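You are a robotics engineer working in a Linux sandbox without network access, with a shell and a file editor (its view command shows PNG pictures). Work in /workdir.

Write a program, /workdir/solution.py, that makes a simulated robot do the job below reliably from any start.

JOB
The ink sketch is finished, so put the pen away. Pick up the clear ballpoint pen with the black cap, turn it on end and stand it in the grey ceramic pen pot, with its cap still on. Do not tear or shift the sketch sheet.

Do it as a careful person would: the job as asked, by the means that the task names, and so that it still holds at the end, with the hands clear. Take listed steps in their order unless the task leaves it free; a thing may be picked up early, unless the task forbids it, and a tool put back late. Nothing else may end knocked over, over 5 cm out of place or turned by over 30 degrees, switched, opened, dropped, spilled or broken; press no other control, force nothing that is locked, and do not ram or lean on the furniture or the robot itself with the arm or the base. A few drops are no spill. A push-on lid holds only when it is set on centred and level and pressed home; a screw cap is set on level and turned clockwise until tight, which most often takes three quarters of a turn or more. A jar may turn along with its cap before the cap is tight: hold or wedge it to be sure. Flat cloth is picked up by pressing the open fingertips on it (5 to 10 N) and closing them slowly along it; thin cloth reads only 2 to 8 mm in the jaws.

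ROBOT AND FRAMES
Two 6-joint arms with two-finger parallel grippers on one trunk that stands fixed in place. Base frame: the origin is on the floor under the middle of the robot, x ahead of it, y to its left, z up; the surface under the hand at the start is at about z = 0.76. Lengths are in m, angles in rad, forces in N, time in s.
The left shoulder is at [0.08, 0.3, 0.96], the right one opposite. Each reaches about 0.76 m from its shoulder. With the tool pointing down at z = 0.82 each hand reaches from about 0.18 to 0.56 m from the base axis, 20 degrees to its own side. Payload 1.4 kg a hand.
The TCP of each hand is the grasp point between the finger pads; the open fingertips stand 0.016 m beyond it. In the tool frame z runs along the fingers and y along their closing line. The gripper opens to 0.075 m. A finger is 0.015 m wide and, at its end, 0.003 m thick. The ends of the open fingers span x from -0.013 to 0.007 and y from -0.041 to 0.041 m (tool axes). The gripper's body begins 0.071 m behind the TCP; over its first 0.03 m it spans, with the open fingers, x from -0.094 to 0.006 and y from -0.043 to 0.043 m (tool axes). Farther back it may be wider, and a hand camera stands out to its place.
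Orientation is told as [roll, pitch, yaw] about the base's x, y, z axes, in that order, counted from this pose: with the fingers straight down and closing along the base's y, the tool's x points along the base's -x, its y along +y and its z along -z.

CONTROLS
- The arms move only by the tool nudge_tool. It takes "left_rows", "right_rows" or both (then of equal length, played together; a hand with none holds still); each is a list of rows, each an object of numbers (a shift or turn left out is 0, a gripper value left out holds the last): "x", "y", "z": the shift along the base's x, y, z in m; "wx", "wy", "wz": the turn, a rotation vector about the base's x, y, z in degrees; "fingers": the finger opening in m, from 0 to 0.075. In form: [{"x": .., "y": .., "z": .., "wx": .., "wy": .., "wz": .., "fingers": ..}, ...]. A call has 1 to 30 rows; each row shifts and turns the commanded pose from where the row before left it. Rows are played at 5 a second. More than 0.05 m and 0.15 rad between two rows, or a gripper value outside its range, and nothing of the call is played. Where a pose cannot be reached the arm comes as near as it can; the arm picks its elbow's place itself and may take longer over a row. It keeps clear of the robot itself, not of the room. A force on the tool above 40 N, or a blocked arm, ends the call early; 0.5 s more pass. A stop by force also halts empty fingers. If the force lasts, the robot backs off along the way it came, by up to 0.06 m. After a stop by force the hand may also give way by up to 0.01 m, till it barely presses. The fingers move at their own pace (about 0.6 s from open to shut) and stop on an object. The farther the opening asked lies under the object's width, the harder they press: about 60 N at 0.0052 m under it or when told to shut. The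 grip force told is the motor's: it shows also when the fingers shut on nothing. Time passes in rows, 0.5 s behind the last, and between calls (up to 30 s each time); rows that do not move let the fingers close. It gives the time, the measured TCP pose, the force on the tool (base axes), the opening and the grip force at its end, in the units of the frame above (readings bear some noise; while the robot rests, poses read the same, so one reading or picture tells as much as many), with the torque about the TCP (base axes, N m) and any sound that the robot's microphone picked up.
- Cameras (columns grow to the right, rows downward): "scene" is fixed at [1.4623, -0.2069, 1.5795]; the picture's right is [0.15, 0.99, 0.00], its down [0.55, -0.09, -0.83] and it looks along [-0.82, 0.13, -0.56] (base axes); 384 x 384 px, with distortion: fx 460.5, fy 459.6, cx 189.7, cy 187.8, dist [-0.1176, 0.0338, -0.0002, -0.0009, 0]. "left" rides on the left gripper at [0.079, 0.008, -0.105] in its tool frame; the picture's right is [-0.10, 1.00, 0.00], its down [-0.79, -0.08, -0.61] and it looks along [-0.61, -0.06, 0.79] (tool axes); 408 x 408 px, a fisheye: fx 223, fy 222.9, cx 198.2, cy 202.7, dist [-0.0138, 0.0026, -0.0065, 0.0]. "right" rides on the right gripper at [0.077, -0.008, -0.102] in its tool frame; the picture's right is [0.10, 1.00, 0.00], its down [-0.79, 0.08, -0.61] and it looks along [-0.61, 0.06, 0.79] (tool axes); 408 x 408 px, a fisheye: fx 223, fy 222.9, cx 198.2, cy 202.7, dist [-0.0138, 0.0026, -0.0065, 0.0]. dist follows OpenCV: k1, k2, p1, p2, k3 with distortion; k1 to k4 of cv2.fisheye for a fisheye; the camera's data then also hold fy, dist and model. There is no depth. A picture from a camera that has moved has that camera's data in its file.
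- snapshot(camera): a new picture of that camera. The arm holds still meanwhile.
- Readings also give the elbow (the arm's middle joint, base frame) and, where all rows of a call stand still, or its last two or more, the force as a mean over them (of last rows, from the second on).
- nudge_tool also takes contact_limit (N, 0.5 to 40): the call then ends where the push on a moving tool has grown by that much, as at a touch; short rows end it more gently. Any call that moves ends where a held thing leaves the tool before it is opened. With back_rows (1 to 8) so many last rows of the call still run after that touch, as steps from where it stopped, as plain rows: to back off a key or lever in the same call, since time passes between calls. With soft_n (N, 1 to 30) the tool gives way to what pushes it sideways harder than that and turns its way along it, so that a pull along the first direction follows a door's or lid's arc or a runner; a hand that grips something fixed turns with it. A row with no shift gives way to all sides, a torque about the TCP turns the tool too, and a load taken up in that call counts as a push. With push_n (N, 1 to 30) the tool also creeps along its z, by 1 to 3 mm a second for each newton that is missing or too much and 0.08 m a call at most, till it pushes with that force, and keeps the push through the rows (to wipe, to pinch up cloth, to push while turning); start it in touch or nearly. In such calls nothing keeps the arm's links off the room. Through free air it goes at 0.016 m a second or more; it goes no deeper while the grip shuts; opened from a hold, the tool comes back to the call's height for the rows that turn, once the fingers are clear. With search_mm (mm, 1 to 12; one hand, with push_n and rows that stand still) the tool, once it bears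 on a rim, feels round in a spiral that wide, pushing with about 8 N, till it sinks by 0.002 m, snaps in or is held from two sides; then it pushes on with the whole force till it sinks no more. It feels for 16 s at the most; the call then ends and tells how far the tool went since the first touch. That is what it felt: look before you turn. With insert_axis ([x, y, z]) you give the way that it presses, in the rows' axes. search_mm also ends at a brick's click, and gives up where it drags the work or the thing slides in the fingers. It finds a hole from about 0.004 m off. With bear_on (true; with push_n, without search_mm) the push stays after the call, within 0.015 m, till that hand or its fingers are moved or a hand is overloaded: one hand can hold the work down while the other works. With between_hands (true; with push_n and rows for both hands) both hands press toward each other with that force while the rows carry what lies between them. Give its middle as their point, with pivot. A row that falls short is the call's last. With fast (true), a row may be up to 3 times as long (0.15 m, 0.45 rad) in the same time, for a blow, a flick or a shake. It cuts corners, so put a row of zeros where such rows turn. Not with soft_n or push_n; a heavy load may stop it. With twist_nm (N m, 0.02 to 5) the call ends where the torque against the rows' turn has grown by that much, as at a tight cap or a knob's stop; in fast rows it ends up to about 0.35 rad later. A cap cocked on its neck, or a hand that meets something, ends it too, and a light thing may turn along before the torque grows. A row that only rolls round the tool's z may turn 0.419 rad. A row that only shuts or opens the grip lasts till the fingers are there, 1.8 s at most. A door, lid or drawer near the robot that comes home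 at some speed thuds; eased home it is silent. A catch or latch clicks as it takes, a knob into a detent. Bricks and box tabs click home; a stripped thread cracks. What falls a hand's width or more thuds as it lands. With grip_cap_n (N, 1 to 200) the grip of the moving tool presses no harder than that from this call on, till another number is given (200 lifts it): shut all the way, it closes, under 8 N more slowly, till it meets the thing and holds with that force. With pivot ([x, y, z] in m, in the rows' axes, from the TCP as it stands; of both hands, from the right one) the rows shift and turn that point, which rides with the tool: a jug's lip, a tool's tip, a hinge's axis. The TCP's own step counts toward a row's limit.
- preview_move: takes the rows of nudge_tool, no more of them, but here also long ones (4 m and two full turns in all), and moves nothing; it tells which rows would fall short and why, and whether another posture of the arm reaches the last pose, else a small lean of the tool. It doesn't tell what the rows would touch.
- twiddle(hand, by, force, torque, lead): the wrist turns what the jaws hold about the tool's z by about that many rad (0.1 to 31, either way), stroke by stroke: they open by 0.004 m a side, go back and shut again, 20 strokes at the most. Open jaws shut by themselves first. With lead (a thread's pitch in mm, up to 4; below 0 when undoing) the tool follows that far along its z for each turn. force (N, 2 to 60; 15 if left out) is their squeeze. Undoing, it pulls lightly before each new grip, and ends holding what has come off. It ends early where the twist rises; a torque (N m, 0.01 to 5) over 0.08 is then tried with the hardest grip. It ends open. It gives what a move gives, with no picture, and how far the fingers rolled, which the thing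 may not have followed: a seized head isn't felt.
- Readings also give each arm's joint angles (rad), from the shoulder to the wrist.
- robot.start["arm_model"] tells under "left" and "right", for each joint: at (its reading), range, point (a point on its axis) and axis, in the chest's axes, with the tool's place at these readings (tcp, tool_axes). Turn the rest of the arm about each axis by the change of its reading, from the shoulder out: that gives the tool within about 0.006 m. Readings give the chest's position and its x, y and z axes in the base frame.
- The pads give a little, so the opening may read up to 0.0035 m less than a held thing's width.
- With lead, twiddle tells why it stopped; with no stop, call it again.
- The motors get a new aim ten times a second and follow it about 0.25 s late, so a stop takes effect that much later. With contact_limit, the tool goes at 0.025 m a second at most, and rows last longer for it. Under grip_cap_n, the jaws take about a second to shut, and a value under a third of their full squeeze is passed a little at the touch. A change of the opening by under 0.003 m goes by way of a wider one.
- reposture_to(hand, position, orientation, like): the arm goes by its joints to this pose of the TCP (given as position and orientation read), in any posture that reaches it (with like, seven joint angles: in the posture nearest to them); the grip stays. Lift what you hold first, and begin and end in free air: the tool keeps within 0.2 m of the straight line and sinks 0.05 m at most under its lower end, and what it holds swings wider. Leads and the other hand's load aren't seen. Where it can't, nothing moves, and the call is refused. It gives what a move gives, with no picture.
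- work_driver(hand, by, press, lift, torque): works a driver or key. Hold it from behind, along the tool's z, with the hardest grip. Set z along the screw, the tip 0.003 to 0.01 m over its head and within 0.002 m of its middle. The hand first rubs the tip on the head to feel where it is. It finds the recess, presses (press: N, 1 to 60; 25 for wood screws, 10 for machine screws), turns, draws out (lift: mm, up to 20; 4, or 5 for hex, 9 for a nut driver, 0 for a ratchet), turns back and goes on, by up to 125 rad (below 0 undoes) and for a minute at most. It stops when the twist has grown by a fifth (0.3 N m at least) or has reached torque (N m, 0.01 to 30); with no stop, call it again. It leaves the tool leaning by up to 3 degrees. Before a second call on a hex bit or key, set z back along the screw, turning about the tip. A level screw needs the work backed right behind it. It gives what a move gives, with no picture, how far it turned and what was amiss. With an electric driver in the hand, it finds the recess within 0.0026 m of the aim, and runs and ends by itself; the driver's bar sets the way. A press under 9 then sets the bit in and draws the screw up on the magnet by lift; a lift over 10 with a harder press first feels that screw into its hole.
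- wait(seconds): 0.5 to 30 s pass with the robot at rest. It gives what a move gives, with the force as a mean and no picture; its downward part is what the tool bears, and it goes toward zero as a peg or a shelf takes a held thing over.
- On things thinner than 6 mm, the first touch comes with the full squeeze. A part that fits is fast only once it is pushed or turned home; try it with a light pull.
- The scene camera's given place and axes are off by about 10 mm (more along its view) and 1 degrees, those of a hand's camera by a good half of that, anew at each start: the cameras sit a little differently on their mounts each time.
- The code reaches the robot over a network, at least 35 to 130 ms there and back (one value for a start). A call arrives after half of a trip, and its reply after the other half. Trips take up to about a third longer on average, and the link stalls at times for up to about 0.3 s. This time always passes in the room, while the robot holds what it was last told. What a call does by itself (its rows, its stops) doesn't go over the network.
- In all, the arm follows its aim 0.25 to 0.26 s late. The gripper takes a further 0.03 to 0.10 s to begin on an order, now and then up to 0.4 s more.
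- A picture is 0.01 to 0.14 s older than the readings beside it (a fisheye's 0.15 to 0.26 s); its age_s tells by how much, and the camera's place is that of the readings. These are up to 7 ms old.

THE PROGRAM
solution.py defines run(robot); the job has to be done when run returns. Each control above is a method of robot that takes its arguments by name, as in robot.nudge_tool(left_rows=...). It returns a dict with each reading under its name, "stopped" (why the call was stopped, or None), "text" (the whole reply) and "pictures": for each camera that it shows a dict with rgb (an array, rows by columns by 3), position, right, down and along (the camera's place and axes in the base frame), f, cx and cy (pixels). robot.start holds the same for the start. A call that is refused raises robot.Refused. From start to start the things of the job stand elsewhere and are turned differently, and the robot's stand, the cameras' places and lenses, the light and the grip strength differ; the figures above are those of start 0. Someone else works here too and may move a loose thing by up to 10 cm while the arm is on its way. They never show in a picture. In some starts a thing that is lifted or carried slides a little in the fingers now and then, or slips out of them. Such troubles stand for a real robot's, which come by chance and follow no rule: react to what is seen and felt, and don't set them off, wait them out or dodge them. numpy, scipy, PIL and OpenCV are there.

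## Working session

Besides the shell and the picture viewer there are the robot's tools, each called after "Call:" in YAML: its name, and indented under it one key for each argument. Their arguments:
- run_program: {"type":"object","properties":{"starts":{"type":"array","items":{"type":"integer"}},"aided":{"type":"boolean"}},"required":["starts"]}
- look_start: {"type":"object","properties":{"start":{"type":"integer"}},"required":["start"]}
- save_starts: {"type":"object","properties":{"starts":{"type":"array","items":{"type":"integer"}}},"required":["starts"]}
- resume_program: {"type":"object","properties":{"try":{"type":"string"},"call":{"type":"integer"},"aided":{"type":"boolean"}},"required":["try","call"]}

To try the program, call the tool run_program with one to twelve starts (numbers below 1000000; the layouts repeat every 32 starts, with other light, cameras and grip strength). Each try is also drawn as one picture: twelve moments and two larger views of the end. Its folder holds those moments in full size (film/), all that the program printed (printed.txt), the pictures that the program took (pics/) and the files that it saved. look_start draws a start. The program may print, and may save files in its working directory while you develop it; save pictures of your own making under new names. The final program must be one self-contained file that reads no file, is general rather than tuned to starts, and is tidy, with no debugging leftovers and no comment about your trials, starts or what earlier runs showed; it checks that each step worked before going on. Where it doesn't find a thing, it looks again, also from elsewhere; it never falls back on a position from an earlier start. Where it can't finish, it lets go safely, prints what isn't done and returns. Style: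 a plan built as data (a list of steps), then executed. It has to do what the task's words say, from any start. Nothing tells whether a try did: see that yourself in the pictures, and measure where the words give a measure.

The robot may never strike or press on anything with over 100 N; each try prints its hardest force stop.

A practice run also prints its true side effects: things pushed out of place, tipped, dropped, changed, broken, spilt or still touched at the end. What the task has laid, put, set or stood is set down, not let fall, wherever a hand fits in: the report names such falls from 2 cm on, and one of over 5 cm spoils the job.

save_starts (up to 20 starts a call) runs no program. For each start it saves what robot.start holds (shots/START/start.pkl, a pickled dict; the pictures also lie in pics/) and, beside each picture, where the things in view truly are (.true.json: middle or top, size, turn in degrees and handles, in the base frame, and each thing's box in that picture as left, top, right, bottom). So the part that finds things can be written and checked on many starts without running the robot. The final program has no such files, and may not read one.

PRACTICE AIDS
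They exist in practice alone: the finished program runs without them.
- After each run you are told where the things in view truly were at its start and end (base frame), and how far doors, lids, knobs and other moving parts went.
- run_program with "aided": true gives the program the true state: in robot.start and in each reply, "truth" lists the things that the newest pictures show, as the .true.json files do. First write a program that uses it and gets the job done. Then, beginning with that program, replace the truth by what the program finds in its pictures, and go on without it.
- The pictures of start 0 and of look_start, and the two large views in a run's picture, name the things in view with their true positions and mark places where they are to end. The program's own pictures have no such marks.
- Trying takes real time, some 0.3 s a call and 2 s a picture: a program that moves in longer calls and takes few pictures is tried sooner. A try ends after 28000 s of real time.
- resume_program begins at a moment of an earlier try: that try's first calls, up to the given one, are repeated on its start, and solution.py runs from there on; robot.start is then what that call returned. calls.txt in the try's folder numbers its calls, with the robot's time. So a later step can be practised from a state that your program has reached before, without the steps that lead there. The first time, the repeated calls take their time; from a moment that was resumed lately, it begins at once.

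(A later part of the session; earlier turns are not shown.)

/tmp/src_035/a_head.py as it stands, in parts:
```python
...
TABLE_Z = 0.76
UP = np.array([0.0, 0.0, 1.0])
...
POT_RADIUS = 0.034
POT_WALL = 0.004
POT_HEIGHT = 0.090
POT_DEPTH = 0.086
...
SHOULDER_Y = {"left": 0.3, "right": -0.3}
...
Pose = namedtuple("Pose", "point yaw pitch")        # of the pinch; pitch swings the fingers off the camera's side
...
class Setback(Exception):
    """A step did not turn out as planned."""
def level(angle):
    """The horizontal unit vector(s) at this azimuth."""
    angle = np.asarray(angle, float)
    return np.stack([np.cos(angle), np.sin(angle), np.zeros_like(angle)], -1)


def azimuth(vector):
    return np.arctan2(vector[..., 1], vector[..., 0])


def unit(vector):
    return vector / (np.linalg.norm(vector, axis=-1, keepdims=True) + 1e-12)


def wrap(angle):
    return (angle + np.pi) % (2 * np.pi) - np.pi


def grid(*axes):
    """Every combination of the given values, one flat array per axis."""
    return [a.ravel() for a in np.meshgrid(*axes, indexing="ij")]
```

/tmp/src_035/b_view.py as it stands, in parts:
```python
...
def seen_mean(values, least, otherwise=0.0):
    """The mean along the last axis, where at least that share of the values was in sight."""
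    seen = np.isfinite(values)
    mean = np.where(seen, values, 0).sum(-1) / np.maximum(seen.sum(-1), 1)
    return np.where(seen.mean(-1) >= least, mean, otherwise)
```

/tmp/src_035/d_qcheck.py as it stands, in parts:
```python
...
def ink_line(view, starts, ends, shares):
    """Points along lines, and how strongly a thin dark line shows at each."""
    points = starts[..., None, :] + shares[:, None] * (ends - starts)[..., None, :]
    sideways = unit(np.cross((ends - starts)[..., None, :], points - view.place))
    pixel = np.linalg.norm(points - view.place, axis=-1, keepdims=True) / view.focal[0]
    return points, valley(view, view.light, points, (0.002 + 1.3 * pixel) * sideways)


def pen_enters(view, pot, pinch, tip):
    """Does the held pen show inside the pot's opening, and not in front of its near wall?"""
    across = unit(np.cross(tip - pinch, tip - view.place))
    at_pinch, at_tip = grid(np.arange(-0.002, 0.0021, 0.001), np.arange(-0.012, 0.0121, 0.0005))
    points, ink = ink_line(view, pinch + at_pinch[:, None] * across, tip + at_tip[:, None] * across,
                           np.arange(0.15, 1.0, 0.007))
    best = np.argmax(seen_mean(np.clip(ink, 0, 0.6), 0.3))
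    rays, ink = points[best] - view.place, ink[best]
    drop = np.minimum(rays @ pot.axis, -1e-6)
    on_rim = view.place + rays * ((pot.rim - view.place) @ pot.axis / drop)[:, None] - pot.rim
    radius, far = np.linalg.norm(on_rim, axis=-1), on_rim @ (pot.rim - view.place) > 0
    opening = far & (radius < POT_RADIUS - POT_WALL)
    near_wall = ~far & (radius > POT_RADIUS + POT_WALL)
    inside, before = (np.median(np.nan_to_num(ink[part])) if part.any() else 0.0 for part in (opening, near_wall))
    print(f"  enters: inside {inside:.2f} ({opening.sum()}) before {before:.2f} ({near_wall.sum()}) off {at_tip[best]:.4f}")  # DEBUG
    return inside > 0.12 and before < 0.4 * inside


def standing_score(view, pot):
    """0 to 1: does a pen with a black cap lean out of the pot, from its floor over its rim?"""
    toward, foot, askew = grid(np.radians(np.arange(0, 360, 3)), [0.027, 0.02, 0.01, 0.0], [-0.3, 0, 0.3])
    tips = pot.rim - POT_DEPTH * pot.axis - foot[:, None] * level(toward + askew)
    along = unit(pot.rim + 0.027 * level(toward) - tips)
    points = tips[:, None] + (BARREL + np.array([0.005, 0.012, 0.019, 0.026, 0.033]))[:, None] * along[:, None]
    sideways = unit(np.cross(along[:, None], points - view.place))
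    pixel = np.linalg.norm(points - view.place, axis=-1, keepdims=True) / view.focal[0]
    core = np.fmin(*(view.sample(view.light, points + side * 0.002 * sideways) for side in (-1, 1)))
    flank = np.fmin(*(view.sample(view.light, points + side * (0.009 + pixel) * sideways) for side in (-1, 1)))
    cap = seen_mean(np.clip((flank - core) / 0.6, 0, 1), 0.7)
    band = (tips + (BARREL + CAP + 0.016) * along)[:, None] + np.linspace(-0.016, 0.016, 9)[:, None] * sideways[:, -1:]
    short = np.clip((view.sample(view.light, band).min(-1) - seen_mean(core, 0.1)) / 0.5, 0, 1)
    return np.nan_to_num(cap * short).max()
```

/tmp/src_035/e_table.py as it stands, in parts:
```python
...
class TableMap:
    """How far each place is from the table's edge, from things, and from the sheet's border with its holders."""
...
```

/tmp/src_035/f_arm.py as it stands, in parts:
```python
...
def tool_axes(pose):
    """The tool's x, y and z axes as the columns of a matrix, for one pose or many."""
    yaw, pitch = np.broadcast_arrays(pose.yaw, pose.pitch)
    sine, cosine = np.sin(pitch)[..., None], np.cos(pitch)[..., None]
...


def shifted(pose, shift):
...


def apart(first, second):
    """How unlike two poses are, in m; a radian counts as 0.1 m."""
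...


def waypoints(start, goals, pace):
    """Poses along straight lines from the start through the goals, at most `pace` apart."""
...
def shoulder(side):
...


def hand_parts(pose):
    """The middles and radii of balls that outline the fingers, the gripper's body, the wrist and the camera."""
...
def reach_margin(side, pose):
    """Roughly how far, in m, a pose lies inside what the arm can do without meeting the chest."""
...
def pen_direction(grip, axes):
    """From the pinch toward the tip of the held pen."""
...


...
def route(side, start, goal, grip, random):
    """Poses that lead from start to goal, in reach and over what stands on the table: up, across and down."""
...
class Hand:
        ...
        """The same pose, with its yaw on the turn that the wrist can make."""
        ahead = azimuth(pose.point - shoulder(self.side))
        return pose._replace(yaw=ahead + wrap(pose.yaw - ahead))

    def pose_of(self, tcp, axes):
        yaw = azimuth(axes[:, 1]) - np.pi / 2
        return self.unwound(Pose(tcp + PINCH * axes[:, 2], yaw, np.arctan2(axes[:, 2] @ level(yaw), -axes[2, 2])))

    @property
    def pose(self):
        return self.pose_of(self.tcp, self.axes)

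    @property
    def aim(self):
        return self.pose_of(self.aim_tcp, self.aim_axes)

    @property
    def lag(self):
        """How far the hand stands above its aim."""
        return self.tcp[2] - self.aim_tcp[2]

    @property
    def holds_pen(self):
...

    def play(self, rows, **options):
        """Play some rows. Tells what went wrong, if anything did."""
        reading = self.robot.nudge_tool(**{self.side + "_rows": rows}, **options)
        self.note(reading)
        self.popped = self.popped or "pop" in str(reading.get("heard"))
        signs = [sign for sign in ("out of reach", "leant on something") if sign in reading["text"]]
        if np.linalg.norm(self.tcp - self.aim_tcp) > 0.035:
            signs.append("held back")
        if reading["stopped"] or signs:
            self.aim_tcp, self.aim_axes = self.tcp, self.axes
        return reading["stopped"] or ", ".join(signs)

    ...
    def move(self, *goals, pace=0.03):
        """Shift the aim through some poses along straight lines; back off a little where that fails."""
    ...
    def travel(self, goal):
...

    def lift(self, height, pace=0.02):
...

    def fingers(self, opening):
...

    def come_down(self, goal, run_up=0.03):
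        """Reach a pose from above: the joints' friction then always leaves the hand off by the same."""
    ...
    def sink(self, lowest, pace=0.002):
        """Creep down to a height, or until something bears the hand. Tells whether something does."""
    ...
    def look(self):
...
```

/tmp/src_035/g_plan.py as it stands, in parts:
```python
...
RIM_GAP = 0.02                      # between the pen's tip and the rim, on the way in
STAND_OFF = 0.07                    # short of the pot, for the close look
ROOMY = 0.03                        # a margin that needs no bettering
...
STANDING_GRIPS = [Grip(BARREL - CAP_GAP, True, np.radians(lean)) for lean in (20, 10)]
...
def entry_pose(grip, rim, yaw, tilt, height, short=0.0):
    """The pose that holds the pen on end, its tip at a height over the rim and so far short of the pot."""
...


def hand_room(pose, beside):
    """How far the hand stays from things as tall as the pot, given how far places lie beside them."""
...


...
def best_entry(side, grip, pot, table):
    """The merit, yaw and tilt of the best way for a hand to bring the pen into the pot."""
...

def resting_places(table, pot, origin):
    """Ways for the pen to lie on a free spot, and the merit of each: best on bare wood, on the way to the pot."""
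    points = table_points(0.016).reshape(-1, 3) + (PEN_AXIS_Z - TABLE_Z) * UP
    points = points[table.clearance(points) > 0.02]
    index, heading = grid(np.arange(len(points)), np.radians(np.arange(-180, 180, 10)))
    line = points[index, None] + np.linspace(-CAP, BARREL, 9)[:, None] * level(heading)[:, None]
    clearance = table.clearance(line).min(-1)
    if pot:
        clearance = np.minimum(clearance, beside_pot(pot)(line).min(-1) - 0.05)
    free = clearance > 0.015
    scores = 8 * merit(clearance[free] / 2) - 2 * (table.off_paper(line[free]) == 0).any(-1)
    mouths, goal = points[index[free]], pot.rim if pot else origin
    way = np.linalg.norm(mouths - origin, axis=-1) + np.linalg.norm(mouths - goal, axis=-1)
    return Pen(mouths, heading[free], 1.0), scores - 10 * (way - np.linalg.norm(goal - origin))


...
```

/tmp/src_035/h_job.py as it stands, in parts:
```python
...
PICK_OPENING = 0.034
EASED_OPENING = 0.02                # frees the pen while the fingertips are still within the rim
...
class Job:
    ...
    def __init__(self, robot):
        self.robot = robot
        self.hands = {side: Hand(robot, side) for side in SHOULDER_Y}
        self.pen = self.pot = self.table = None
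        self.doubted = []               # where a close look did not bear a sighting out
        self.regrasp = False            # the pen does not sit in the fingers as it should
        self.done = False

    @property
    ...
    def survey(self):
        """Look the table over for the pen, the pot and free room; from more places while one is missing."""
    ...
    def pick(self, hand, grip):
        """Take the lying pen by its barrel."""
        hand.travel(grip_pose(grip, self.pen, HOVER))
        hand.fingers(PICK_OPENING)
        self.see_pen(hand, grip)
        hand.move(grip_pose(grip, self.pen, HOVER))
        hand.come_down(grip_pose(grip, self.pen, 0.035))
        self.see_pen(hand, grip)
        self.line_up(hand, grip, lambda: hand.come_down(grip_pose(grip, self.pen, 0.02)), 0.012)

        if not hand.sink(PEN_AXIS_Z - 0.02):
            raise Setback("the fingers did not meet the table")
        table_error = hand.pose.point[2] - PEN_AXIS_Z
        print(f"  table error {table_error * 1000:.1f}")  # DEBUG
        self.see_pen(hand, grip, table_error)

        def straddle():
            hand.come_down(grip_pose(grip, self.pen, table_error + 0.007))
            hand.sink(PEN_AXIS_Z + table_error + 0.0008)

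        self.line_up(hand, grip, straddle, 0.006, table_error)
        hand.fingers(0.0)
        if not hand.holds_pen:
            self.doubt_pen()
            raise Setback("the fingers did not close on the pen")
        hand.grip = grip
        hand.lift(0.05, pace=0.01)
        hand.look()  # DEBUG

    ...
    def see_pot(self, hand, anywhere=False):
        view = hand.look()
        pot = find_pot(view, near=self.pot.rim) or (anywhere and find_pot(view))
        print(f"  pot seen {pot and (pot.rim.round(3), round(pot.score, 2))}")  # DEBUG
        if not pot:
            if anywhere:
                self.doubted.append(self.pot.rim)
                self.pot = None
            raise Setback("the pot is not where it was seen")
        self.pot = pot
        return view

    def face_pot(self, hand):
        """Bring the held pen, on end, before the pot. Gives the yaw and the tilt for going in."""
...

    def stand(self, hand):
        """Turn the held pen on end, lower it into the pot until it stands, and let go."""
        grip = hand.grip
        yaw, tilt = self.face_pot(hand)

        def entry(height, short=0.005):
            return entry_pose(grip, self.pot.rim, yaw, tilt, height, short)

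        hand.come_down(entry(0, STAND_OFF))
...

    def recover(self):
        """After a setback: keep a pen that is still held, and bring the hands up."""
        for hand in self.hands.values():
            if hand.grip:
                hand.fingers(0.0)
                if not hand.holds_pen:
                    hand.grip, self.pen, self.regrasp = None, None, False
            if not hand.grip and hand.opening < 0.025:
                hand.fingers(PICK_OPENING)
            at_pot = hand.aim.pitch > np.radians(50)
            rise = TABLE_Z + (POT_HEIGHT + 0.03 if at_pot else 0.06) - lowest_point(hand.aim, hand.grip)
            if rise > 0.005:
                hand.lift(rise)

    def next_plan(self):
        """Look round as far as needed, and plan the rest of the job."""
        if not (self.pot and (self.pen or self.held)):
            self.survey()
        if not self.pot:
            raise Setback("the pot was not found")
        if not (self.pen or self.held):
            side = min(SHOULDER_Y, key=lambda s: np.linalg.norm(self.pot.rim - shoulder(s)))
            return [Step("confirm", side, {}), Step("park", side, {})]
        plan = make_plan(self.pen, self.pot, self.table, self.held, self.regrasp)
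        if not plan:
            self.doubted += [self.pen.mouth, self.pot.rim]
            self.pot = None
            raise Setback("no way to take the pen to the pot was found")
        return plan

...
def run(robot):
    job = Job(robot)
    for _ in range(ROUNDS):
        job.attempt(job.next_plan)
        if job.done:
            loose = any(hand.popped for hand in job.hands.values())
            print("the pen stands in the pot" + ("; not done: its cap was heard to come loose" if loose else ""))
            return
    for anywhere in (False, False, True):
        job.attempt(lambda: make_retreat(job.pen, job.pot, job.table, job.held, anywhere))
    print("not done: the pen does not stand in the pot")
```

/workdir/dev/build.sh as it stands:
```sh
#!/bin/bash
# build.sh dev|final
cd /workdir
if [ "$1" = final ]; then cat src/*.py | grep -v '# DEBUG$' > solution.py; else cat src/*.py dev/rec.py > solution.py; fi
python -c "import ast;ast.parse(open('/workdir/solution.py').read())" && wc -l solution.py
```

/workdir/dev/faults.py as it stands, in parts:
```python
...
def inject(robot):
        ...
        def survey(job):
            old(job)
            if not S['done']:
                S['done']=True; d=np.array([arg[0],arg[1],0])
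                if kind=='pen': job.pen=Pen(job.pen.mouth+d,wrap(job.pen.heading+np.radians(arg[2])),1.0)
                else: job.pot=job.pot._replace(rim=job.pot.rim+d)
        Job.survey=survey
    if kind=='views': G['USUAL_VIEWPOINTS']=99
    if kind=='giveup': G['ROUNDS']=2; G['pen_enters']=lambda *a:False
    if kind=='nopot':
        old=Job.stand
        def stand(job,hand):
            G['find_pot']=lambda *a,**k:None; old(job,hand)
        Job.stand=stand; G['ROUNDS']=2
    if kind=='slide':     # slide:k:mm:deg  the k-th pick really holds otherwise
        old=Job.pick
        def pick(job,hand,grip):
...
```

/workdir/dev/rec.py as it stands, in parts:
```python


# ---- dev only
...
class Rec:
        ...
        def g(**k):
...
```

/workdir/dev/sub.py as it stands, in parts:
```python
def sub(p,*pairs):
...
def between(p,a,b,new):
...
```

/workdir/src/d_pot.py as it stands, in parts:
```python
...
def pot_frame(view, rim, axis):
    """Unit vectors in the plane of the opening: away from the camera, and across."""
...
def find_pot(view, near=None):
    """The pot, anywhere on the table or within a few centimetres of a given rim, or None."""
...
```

```bash
cd /workdir/dev; cat > e6.py <<'E'
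from sub import *
between('d_qcheck.py','def pen_enters','def standing_score','''def pen_shows(view, pot, pinch, tip):
    """How strongly the held pen shows against the pot's opening, and in front of its near wall."""
    across = unit(np.cross(tip - pinch, tip - view.place))
    at_pinch, at_tip = grid(np.arange(-0.002, 0.0021, 0.001), np.arange(-0.012, 0.0121, 0.0005))
    points, ink = ink_line(view, pinch + at_pinch[:, None] * across, tip + at_tip[:, None] * across,
                           np.arange(0.15, 1.0, 0.007))
    best = np.argmax(seen_mean(np.clip(ink, 0, 0.6), 0.3))
    rays, ink = points[best] - view.place, np.nan_to_num(ink[best])
    away, _ = pot_frame(view, pot.rim, pot.axis)
    slope = (rays @ pot.axis) / (rays @ away)
    over_rim = (view.place - pot.rim) @ pot.axis + slope * ((pot.rim - view.place) @ away)
    opening = (over_rim > 0) & (over_rim + slope * (POT_RADIUS - POT_WALL) < 0)
    near_wall = over_rim - slope * POT_RADIUS < -0.003
    print(f"  enters: inside {np.median(ink[opening]) if opening.any() else 0:.2f} ({opening.sum()}) before {np.median(ink[near_wall]) if near_wall.any() else 0:.2f} ({near_wall.sum()}) off {at_tip[best]:.4f}")  # DEBUG
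    return [np.median(ink[part]) if part.any() else 0.0 for part in (opening, near_wall)]


''')
sub('f_arm.py',('''    def play(self, rows''','''    @property
    def pen_line(self):
        """Where the held pen is pinched, and where its tip should be."""
        pinch = self.pose.point
        return pinch, pinch + self.grip.to_tip * pen_direction(self.grip, self.axes)

    def play(self, rows'''))
sub('g_plan.py',('''def resting_places(''','''def way_out(side, pose):
    """Where the open fingers go from the standing pen: back along themselves, or more upward near the chest."""
    back = np.linspace(0.1, 0, 5)[:, None]
    ways = shifted(pose, (0.1 - back) * UP - back * tool_axes(pose)[:, 2])
    return pose._replace(point=ways.point[np.argmax(np.minimum(reach_margin(side, ways), ROOMY))])


def lookouts(side, pot, table):
    """Poses beside the pot from which a pen that stands in it shows above the rim."""
    rim = np.append(pot.rim[:2], TABLE_Z + POT_HEIGHT)
    yaws = azimuth(rim - shoulder(side)) + np.radians(np.arange(-80, 81, 20))
    poses = [Pose(rim - 0.11 * level(yaw) + height * UP, yaw, np.radians(70))
             for yaw in yaws for height in (0.07, 0.09)]
    return [pose for pose in poses if reach_margin(side, pose) > 0.01 and hand_room(pose, table.headroom) > 0.02]


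def resting_places('''))
sub('h_job.py',
('''        self.done = False
''','''        self.at_pot = False             # the pen was last held at the pot, so it may stand in it
        self.done = False
'''),
('''        hand.grip = grip
''','''        hand.grip, self.at_pot = grip, False
'''),
('''        if not (self.pot and (self.pen or self.held)):
            self.survey()
        if not self.pot:
            raise Setback("the pot was not found")
        if not (self.pen or self.held):
            side = min(SHOULDER_Y, key=lambda s: np.linalg.norm(self.pot.rim - shoulder(s)))
''','''        if not (self.pot and (self.pen or self.at_pot)):
            self.survey()
        if not (self.pot and (self.pen or self.at_pot)):
            raise Setback(f"the {'pen' if self.pot else 'pot'} was not found")
        if not self.pen:
            side = max(SHOULDER_Y, key=lambda s: len(lookouts(s, self.pot, self.table)))
'''),
('''            self.pot = None
            raise Setback("no way''','''            self.pen, self.pot = (self.pen, None) if self.held else (None, self.pot)
            raise Setback("no way'''),
('print("not done: the pen does not stand in the pot")','print("not done: the pen was not seen to stand in the pot")'),
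)
between('h_job.py','    def stand(self, hand):','    def recover(self):','''    def dip(self, hand, entry):
        """Lower the pen's tip past the rim. Tells whether it goes in, and not behind the pot or before it."""
        hand.come_down(entry(RIM_GAP))
        blocked = hand.sink(entry(-0.012).point[2], pace=0.003)
        view = self.see_pot(hand)
        inside, _ = pen_shows(view, self.pot, *hand.pen_line)
        centred = np.linalg.norm((hand.pose.point - entry(0).point)[:2]) < 0.012
        print(f"  entry blocked {blocked} off {((hand.pose.point - entry(0).point) * 1000).round()}")  # DEBUG
        if blocked or not centred or inside < 0.12 or hand.sink(entry(-0.027).point[2], pace=0.003):
            return False
        _, before = pen_shows(hand.look(), self.pot, *hand.pen_line)
        return before < 0.4 * inside

    def stand(self, hand):
        """Turn the held pen on end, lower it into the pot until it stands, and let go."""
        yaw, tilt = self.face_pot(hand)
        self.at_pot = True

        def entry(height, short=0.005):
            return entry_pose(hand.grip, self.pot.rim, yaw, tilt, height, short)

        hand.come_down(entry(0, STAND_OFF))
        self.see_pot(hand)
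        if not any(self.dip(hand, entry) for _ in range(3)):
            self.regrasp = True
            raise Setback("the pen does not go into the pot")
        hand.lift(entry(0.025 - POT_DEPTH).point[2] - hand.pose.point[2], pace=0.005)
        if not hand.sink(entry(-POT_DEPTH - 0.025).point[2]):
            self.regrasp = True
            raise Setback("the pen did not meet the pot's floor")
        print(f"  floor {((hand.pose.point - entry(-POT_DEPTH).point) * 1000).round()}")  # DEBUG
        hand.look()  # DEBUG

        hand.lift(0.006)
        hand.fingers(EASED_OPENING)
        hand.grip = self.pen = None
        hand.lift(0.02, pace=0.005)
        hand.fingers(PICK_OPENING)
        hand.move(way_out(hand.side, hand.aim), pace=0.01)

    def confirm(self, hand):
        """See, from beside the pot, that the pen stands in it."""
        rim, self.pot, poses = self.pot.rim, None, lookouts(hand.side, self.pot, self.table)
        for pose in sorted(poses, key=lambda pose: apart(pose, hand.aim))[:5]:
            hand.travel(pose)
            view = hand.look()
            pot = find_pot(view, near=rim) or find_pot(view)
            print(f"  standing {pot and (round(pot.score, 2), round(standing_score(view, pot), 2))}")  # DEBUG
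            if pot and standing_score(view, pot) > 0.7:
                self.pot, self.done = pot, True
                return
        raise Setback("the pen is not seen in the pot")

''')
sub('h_job.py',('''        rim, self.pot, poses = self.pot.rim, None, lookouts(hand.side, self.pot, self.table)
        for pose in sorted(poses, key=lambda pose: apart(pose, hand.aim))[:5]:
''','''        poses = sorted(lookouts(hand.side, self.pot, self.table), key=lambda pose: apart(pose, hand.aim))
        rim, self.pot = self.pot.rim, None
        for pose in poses[:5]:
'''))
E
python e6.py; sed -i "s/G\['pen_enters'\]=lambda \*a:False/G['pen_shows']=lambda *a:(0,0)/" faults.py; cat t_map.py | head -30
```

```text
from show import *
def cell(table,p): return tuple(map(int,((np.asarray(p)-table.origin)[1::-1]/table.STEP).round()))
def mapim(table,views,pen=None,place=None,T=None):
    P=table_points(table.STEP); best=np.full(P.shape[:2],9.); im=np.zeros(P.shape,np.uint8)
    for v in views:
        c=np.stack([v.sample(v.rgb[...,k].astype(np.float32),P) for k in range(3)],-1); d=np.linalg.norm(P-v.place,axis=-1)
        m=np.isfinite(c[...,0])&(d<np.minimum(best,.6)); best[m]=d[m]; im[m]=c[m]
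    im2=im.copy(); z=table.clearance(P)==0; im2[z]=im2[z]//2+np.uint8([100,0,0]); im2[table.headroom(P)==0]=(0,0,255)
    z=table.off_paper(P)==0; im2[z]=im2[z]//2+np.uint8([0,80,80])
    for p,col in((pen,(0,255,0)),(place,(255,0,255))):
        if p is not None: cv2.line(im2,cell(table,p.mouth-CAP*level(p.heading)),cell(table,p.mouth+BARREL*level(p.heading)),col)
    for t in (T or {}).values():
        if 'magnet' in t['name'] or 'nut' in t['name']: cv2.circle(im2,cell(table,t['centre']),1,(255,255,0),-1)
    return cv2.resize(np.vstack([im[::-1,::-1][50:],im2[::-1,::-1][50:]]),None,fx=1.6,fy=1.6)
def survey(r):
    V=views(r); first=int(open(f'/workdir/runs/{r}/notes.txt').read()[1:].split(']')[0]); vs=[x[0] for i,x in V.items() if i<=first]
    pens=[(p.score-np.linalg.norm(p.mouth-v.place),p) for v in vs for p in [find_pen(v)] if p]
    pots=[(p.score-np.linalg.norm(p.rim-v.place),p) for v in vs for p in [find_pot(v)] if p]
    if os.environ.get('TR'): print(r,[(round(t,2),p.mouth[:2].round(2)) for t,p in pens],[round(t,2) for t,p in pots])
    return vs,max(pens,key=lambda s:s[0])[1],max(pots,key=lambda s:s[0])[1],list(V.values())[2][3]
if __name__=='__main__':
  ims=[]
  for r in sys.argv[1:]:
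    vs,pen,pot,T=survey(r)
    table=TableMap([vs[:2],vs[2:]],pen,{'left':[],'right':[]},None); plan=make_plan(pen,pot,table,None,False); pl=plan[1].details.get('place'); print(r,[(s.side[0],g.to_tip,g.tip_side,round(np.degrees(g.lean))) for s in plan[:3] for g in [s.details.get('grip')] if g],pl and (pl.mouth[:2],round(np.degrees(pl.heading)),'clear %.3f'%table.clearance(pl.mouth+np.linspace(-CAP,BARREL,9)[:,None]*level(pl.heading)).min(),'reach',[round(float(reach_margin(s.side,grip_pose(s.details['grip'],pl))),3) for s in (plan[0],plan[2])]))
    ims.append(mapim(table,vs,pen,plan[1].details.get('place'),T))
  sheet(ims,3)
```

```bash
cd /workdir/dev; cat > t_look.py <<'E'
from t_map import *
from multiprocessing import Pool
import re
def one(r):
    vs,pen,pot,T=survey(r); table=TableMap([vs[:2],vs[2:]],pen,{'left':[],'right':[]},None); out=[r,pot.rim[:2].round(2)]
    for side in SHOULDER_Y:
        sc,yaw,tilt=best_entry(side,STANDING_GRIPS[0],pot,table); L=lookouts(side,pot,table)
        if sc==-np.inf: out.append(f'| {side} -- n{len(L)}'); continue
        p=entry_pose(STANDING_GRIPS[0],np.append(pot.rim[:2],.85),yaw,tilt,0.02-POT_DEPTH,0.005); w=way_out(side,p)
        f=sorted(L,key=lambda q:apart(q,w))[:5]
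        out.append(f'| {side} {sc:.1f} t{np.degrees(tilt):.0f} n{len(L)} up {w.point[2]-p.point[2]:.3f} m {min(reach_margin(side,q) for q in waypoints(p,[w],.01)):.3f} '+' '.join('%.0f/%.0f'%(np.degrees(q.yaw-yaw),100*(q.point[2]-.85)) for q in f))
    return out
if __name__=='__main__':
    for o in Pool(2).map(one,sys.argv[1:]): print(*o)
E
python t_look.py 036_start31 036_start27 036_start29 036_start30 036_start880005 015_start20 015_start21 015_start22 015_start23 015_start14 018_start64000 018_start64269 034_start751728
```

```text
036_start31 [ 0.39 -0.29] | left -3.1 t0 n8 up 0.034 m 0.086 0/7 0/9 -20/7 20/7 -20/9 | right -1.0 t0 n2 up 0.067 m 0.033 75/9 75/7
036_start27 [ 0.39 -0.24] | left -2.0 t0 n6 up 0.034 m 0.060 -5/7 -5/9 -25/7 -25/9 -45/7 | right -0.9 t0 n2 up 0.034 m 0.031 5/7 5/9
036_start29 [ 0.4  -0.25] | left -2.4 t0 n8 up 0.034 m 0.057 -10/7 10/7 -10/9 10/9 -30/7 | right -1.0 t0 n2 up 0.051 m 0.028 10/7 10/9
036_start30 [ 0.36 -0.23] | left -1.3 t0 n6 up 0.034 m 0.113 0/7 0/9 -20/7 20/7 -20/9 | right -1.0 t0 n2 up 0.051 m 0.034 0/7 0/9
036_start880005 [0.53 0.03] | left -0.7 t0 n10 up 0.034 m 0.104 0/9 20/9 -20/9 -40/7 40/9 | right -0.8 t0 n9 up 0.034 m 0.072 -5/9 15/9 -25/9 35/9 55/9
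015_start20 [0.54 0.03] | left -0.9 t0 n11 up 0.034 m 0.096 0/7 0/9 -20/7 20/9 -20/9 | right -0.9 t0 n10 up 0.034 m 0.102 0/9 20/9 -20/9 40/7 40/9
015_start21 [ 0.6  -0.24] | left -7.3 t15 n5 up 0.009 m 0.041 5/7 5/9 -15/7 -15/9 25/9 | right -0.9 t0 n13 up 0.034 m 0.092 0/7 0/9 -20/7 20/7 -20/9
015_start22 [ 0.48 -0.29] | left -5.2 t0 n9 up 0.034 m 0.041 0/9 20/7 -20/7 20/9 -20/9 | right -0.9 t0 n8 up 0.067 m 0.042 -20/9 20/9 -20/7 20/7 -40/9
015_start23 [ 0.71 -0.25] | left -- n0 | right -2.5 t0 n10 up 0.034 m 0.108 0/7 0/9 20/7 -20/7 20/9
015_start14 [ 0.5  -0.27] | left -5.4 t8 n10 up 0.021 m 0.053 0/7 0/9 -20/7 20/7 -20/9 | right -0.9 t0 n13 up 0.051 m 0.031 0/9 -20/7 20/7 -20/9 20/9
018_start64000 [ 0.66 -0.28] | left -- n2 | right -0.9 t0 n12 up 0.034 m 0.105 0/7 0/9 -20/7 20/7 -20/9
018_start64269 [ 0.45 -0.34] | left -7.2 t8 n7 up 0.021 m 0.033 0/9 -20/7 20/7 -20/9 20/9 | right -0.9 t0 n8 up 0.084 m 0.033 20/9 -20/9 -20/7 20/7 40/9
034_start751728 [ 0.56 -0.24] | left -6.2 t8 n10 up 0.021 m 0.043 0/7 0/9 -20/7 20/7 20/9 | right -0.9 t0 n14 up 0.034 m 0.063 0/7 0/9 20/7 -20/7 20/9
```

```bash
cd /workdir/dev; cat > t_look2.py <<'E'
from t_map import *
from multiprocessing import Pool
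def one(r):
    vs,pen,pot,T=survey(r); table=TableMap([vs[:2],vs[2:]],pen,{'left':[],'right':[]},None); out=[r,pot.rim[:2].round(2)]; rng=np.random.default_rng(0)
    for side in SHOULDER_Y:
        def unw(p):
            a=azimuth(p.point-shoulder(side)); return p._replace(yaw=a+wrap(p.yaw-a))
        def gap(a,b):
            W=waypoints(unw(a),route(side,unw(a),unw(b),None,rng),0.01); g=[]
            for q in W:
                P,rad=hand_parts(q); g.append((np.hypot(np.maximum(np.linalg.norm((P-pot.rim)[:,:2],axis=1)-0.06,0),np.maximum(P[:,2]-0.92,0))-rad).min())
            return '%.0f/%.0f'%(1e3*min(g),1e3*min(reach_margin(side,q) for q in W))
        sc,yaw,tilt=best_entry(side,STANDING_GRIPS[0],pot,table); L=lookouts(side,pot,table)
        if sc<-4 or not L: continue
        rest = Pose(np.array([0.32, 1.1 * SHOULDER_Y[side], 1.0]), 0.0, 0.2)
        p=entry_pose(STANDING_GRIPS[0],np.append(pot.rim[:2],.85),yaw,tilt,0.02-POT_DEPTH,0.005); w=way_out(side,p)
        f=sorted(L,key=lambda q:apart(q,w))[:5]; f2=sorted(L,key=lambda q:apart(q,rest))[0]
        out.append(f'| {side} '+' '.join(gap(a,b) for a,b in zip([w]+f,f))+' park '+gap(f[0],rest)+' from '+gap(rest,f2))
    return out
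if __name__=='__main__':
    for o in Pool(2).map(one,sys.argv[1:]): print(*o)
E
python t_look2.py 036_start31 036_start27 036_start29 036_start30 036_start880005 015_start20 015_start21 015_start22 015_start23 015_start14 018_start64000 018_start64269 034_start751728
```

```text
036_start31 [ 0.39 -0.29] | left 49/71 60/80 60/81 60/13 60/13 park 60/33 from 64/15 | right 21/25 60/34 park 63/31 from 63/31
036_start27 [ 0.39 -0.24] | left 41/58 60/71 60/71 58/116 60/64 park 60/33 from 64/33 | right 48/29 59/32 park 59/33 from 64/33
036_start29 [ 0.4  -0.25] | left 41/55 60/21 60/21 64/21 57/21 park 60/33 from 64/21 | right 27/33 60/33 park 60/33 from 64/33
036_start30 [ 0.36 -0.23] | left 46/99 60/113 60/62 48/50 55/50 park 60/33 from 64/33 | right 27/15 59/15 park 60/15 from 64/15
036_start880005 [0.53 0.03] | left 47/94 63/55 58/55 60/97 46/32 park 64/33 from 64/33 | right 48/58 63/58 58/27 51/27 63/110 park 64/33 from 64/33
015_start20 [0.54 0.03] | left 49/99 57/99 60/108 54/109 58/109 park 60/33 from 64/33 | right 48/103 63/112 58/112 44/60 60/60 park 64/33 from 64/33
015_start21 [ 0.6  -0.24] | right 49/87 53/87 54/91 56/107 60/105 park 60/33 from 64/33
015_start22 [ 0.48 -0.29] | right 21/32 52/36 58/24 49/24 51/24 park 64/33 from 64/33
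015_start23 [ 0.71 -0.25] | right 49/115 54/118 56/117 56/117 60/117 park 60/33 from 64/33
015_start14 [ 0.5  -0.27] | right 27/18 56/18 50/38 50/37 62/33 park 64/18 from 64/18
018_start64000 [ 0.66 -0.28] | right 49/105 54/109 55/113 57/113 60/113 park 60/33 from 64/33
018_start64269 [ 0.45 -0.34] | right 31/24 60/24 60/14 58/14 60/14 park 64/24 from 64/24
034_start751728 [ 0.56 -0.24] | right 49/58 54/58 56/69 55/79 60/79 park 59/33 from 64/33
```

```bash
cd /workdir; dev/build.sh dev
```

```text
1270 solution.py
```

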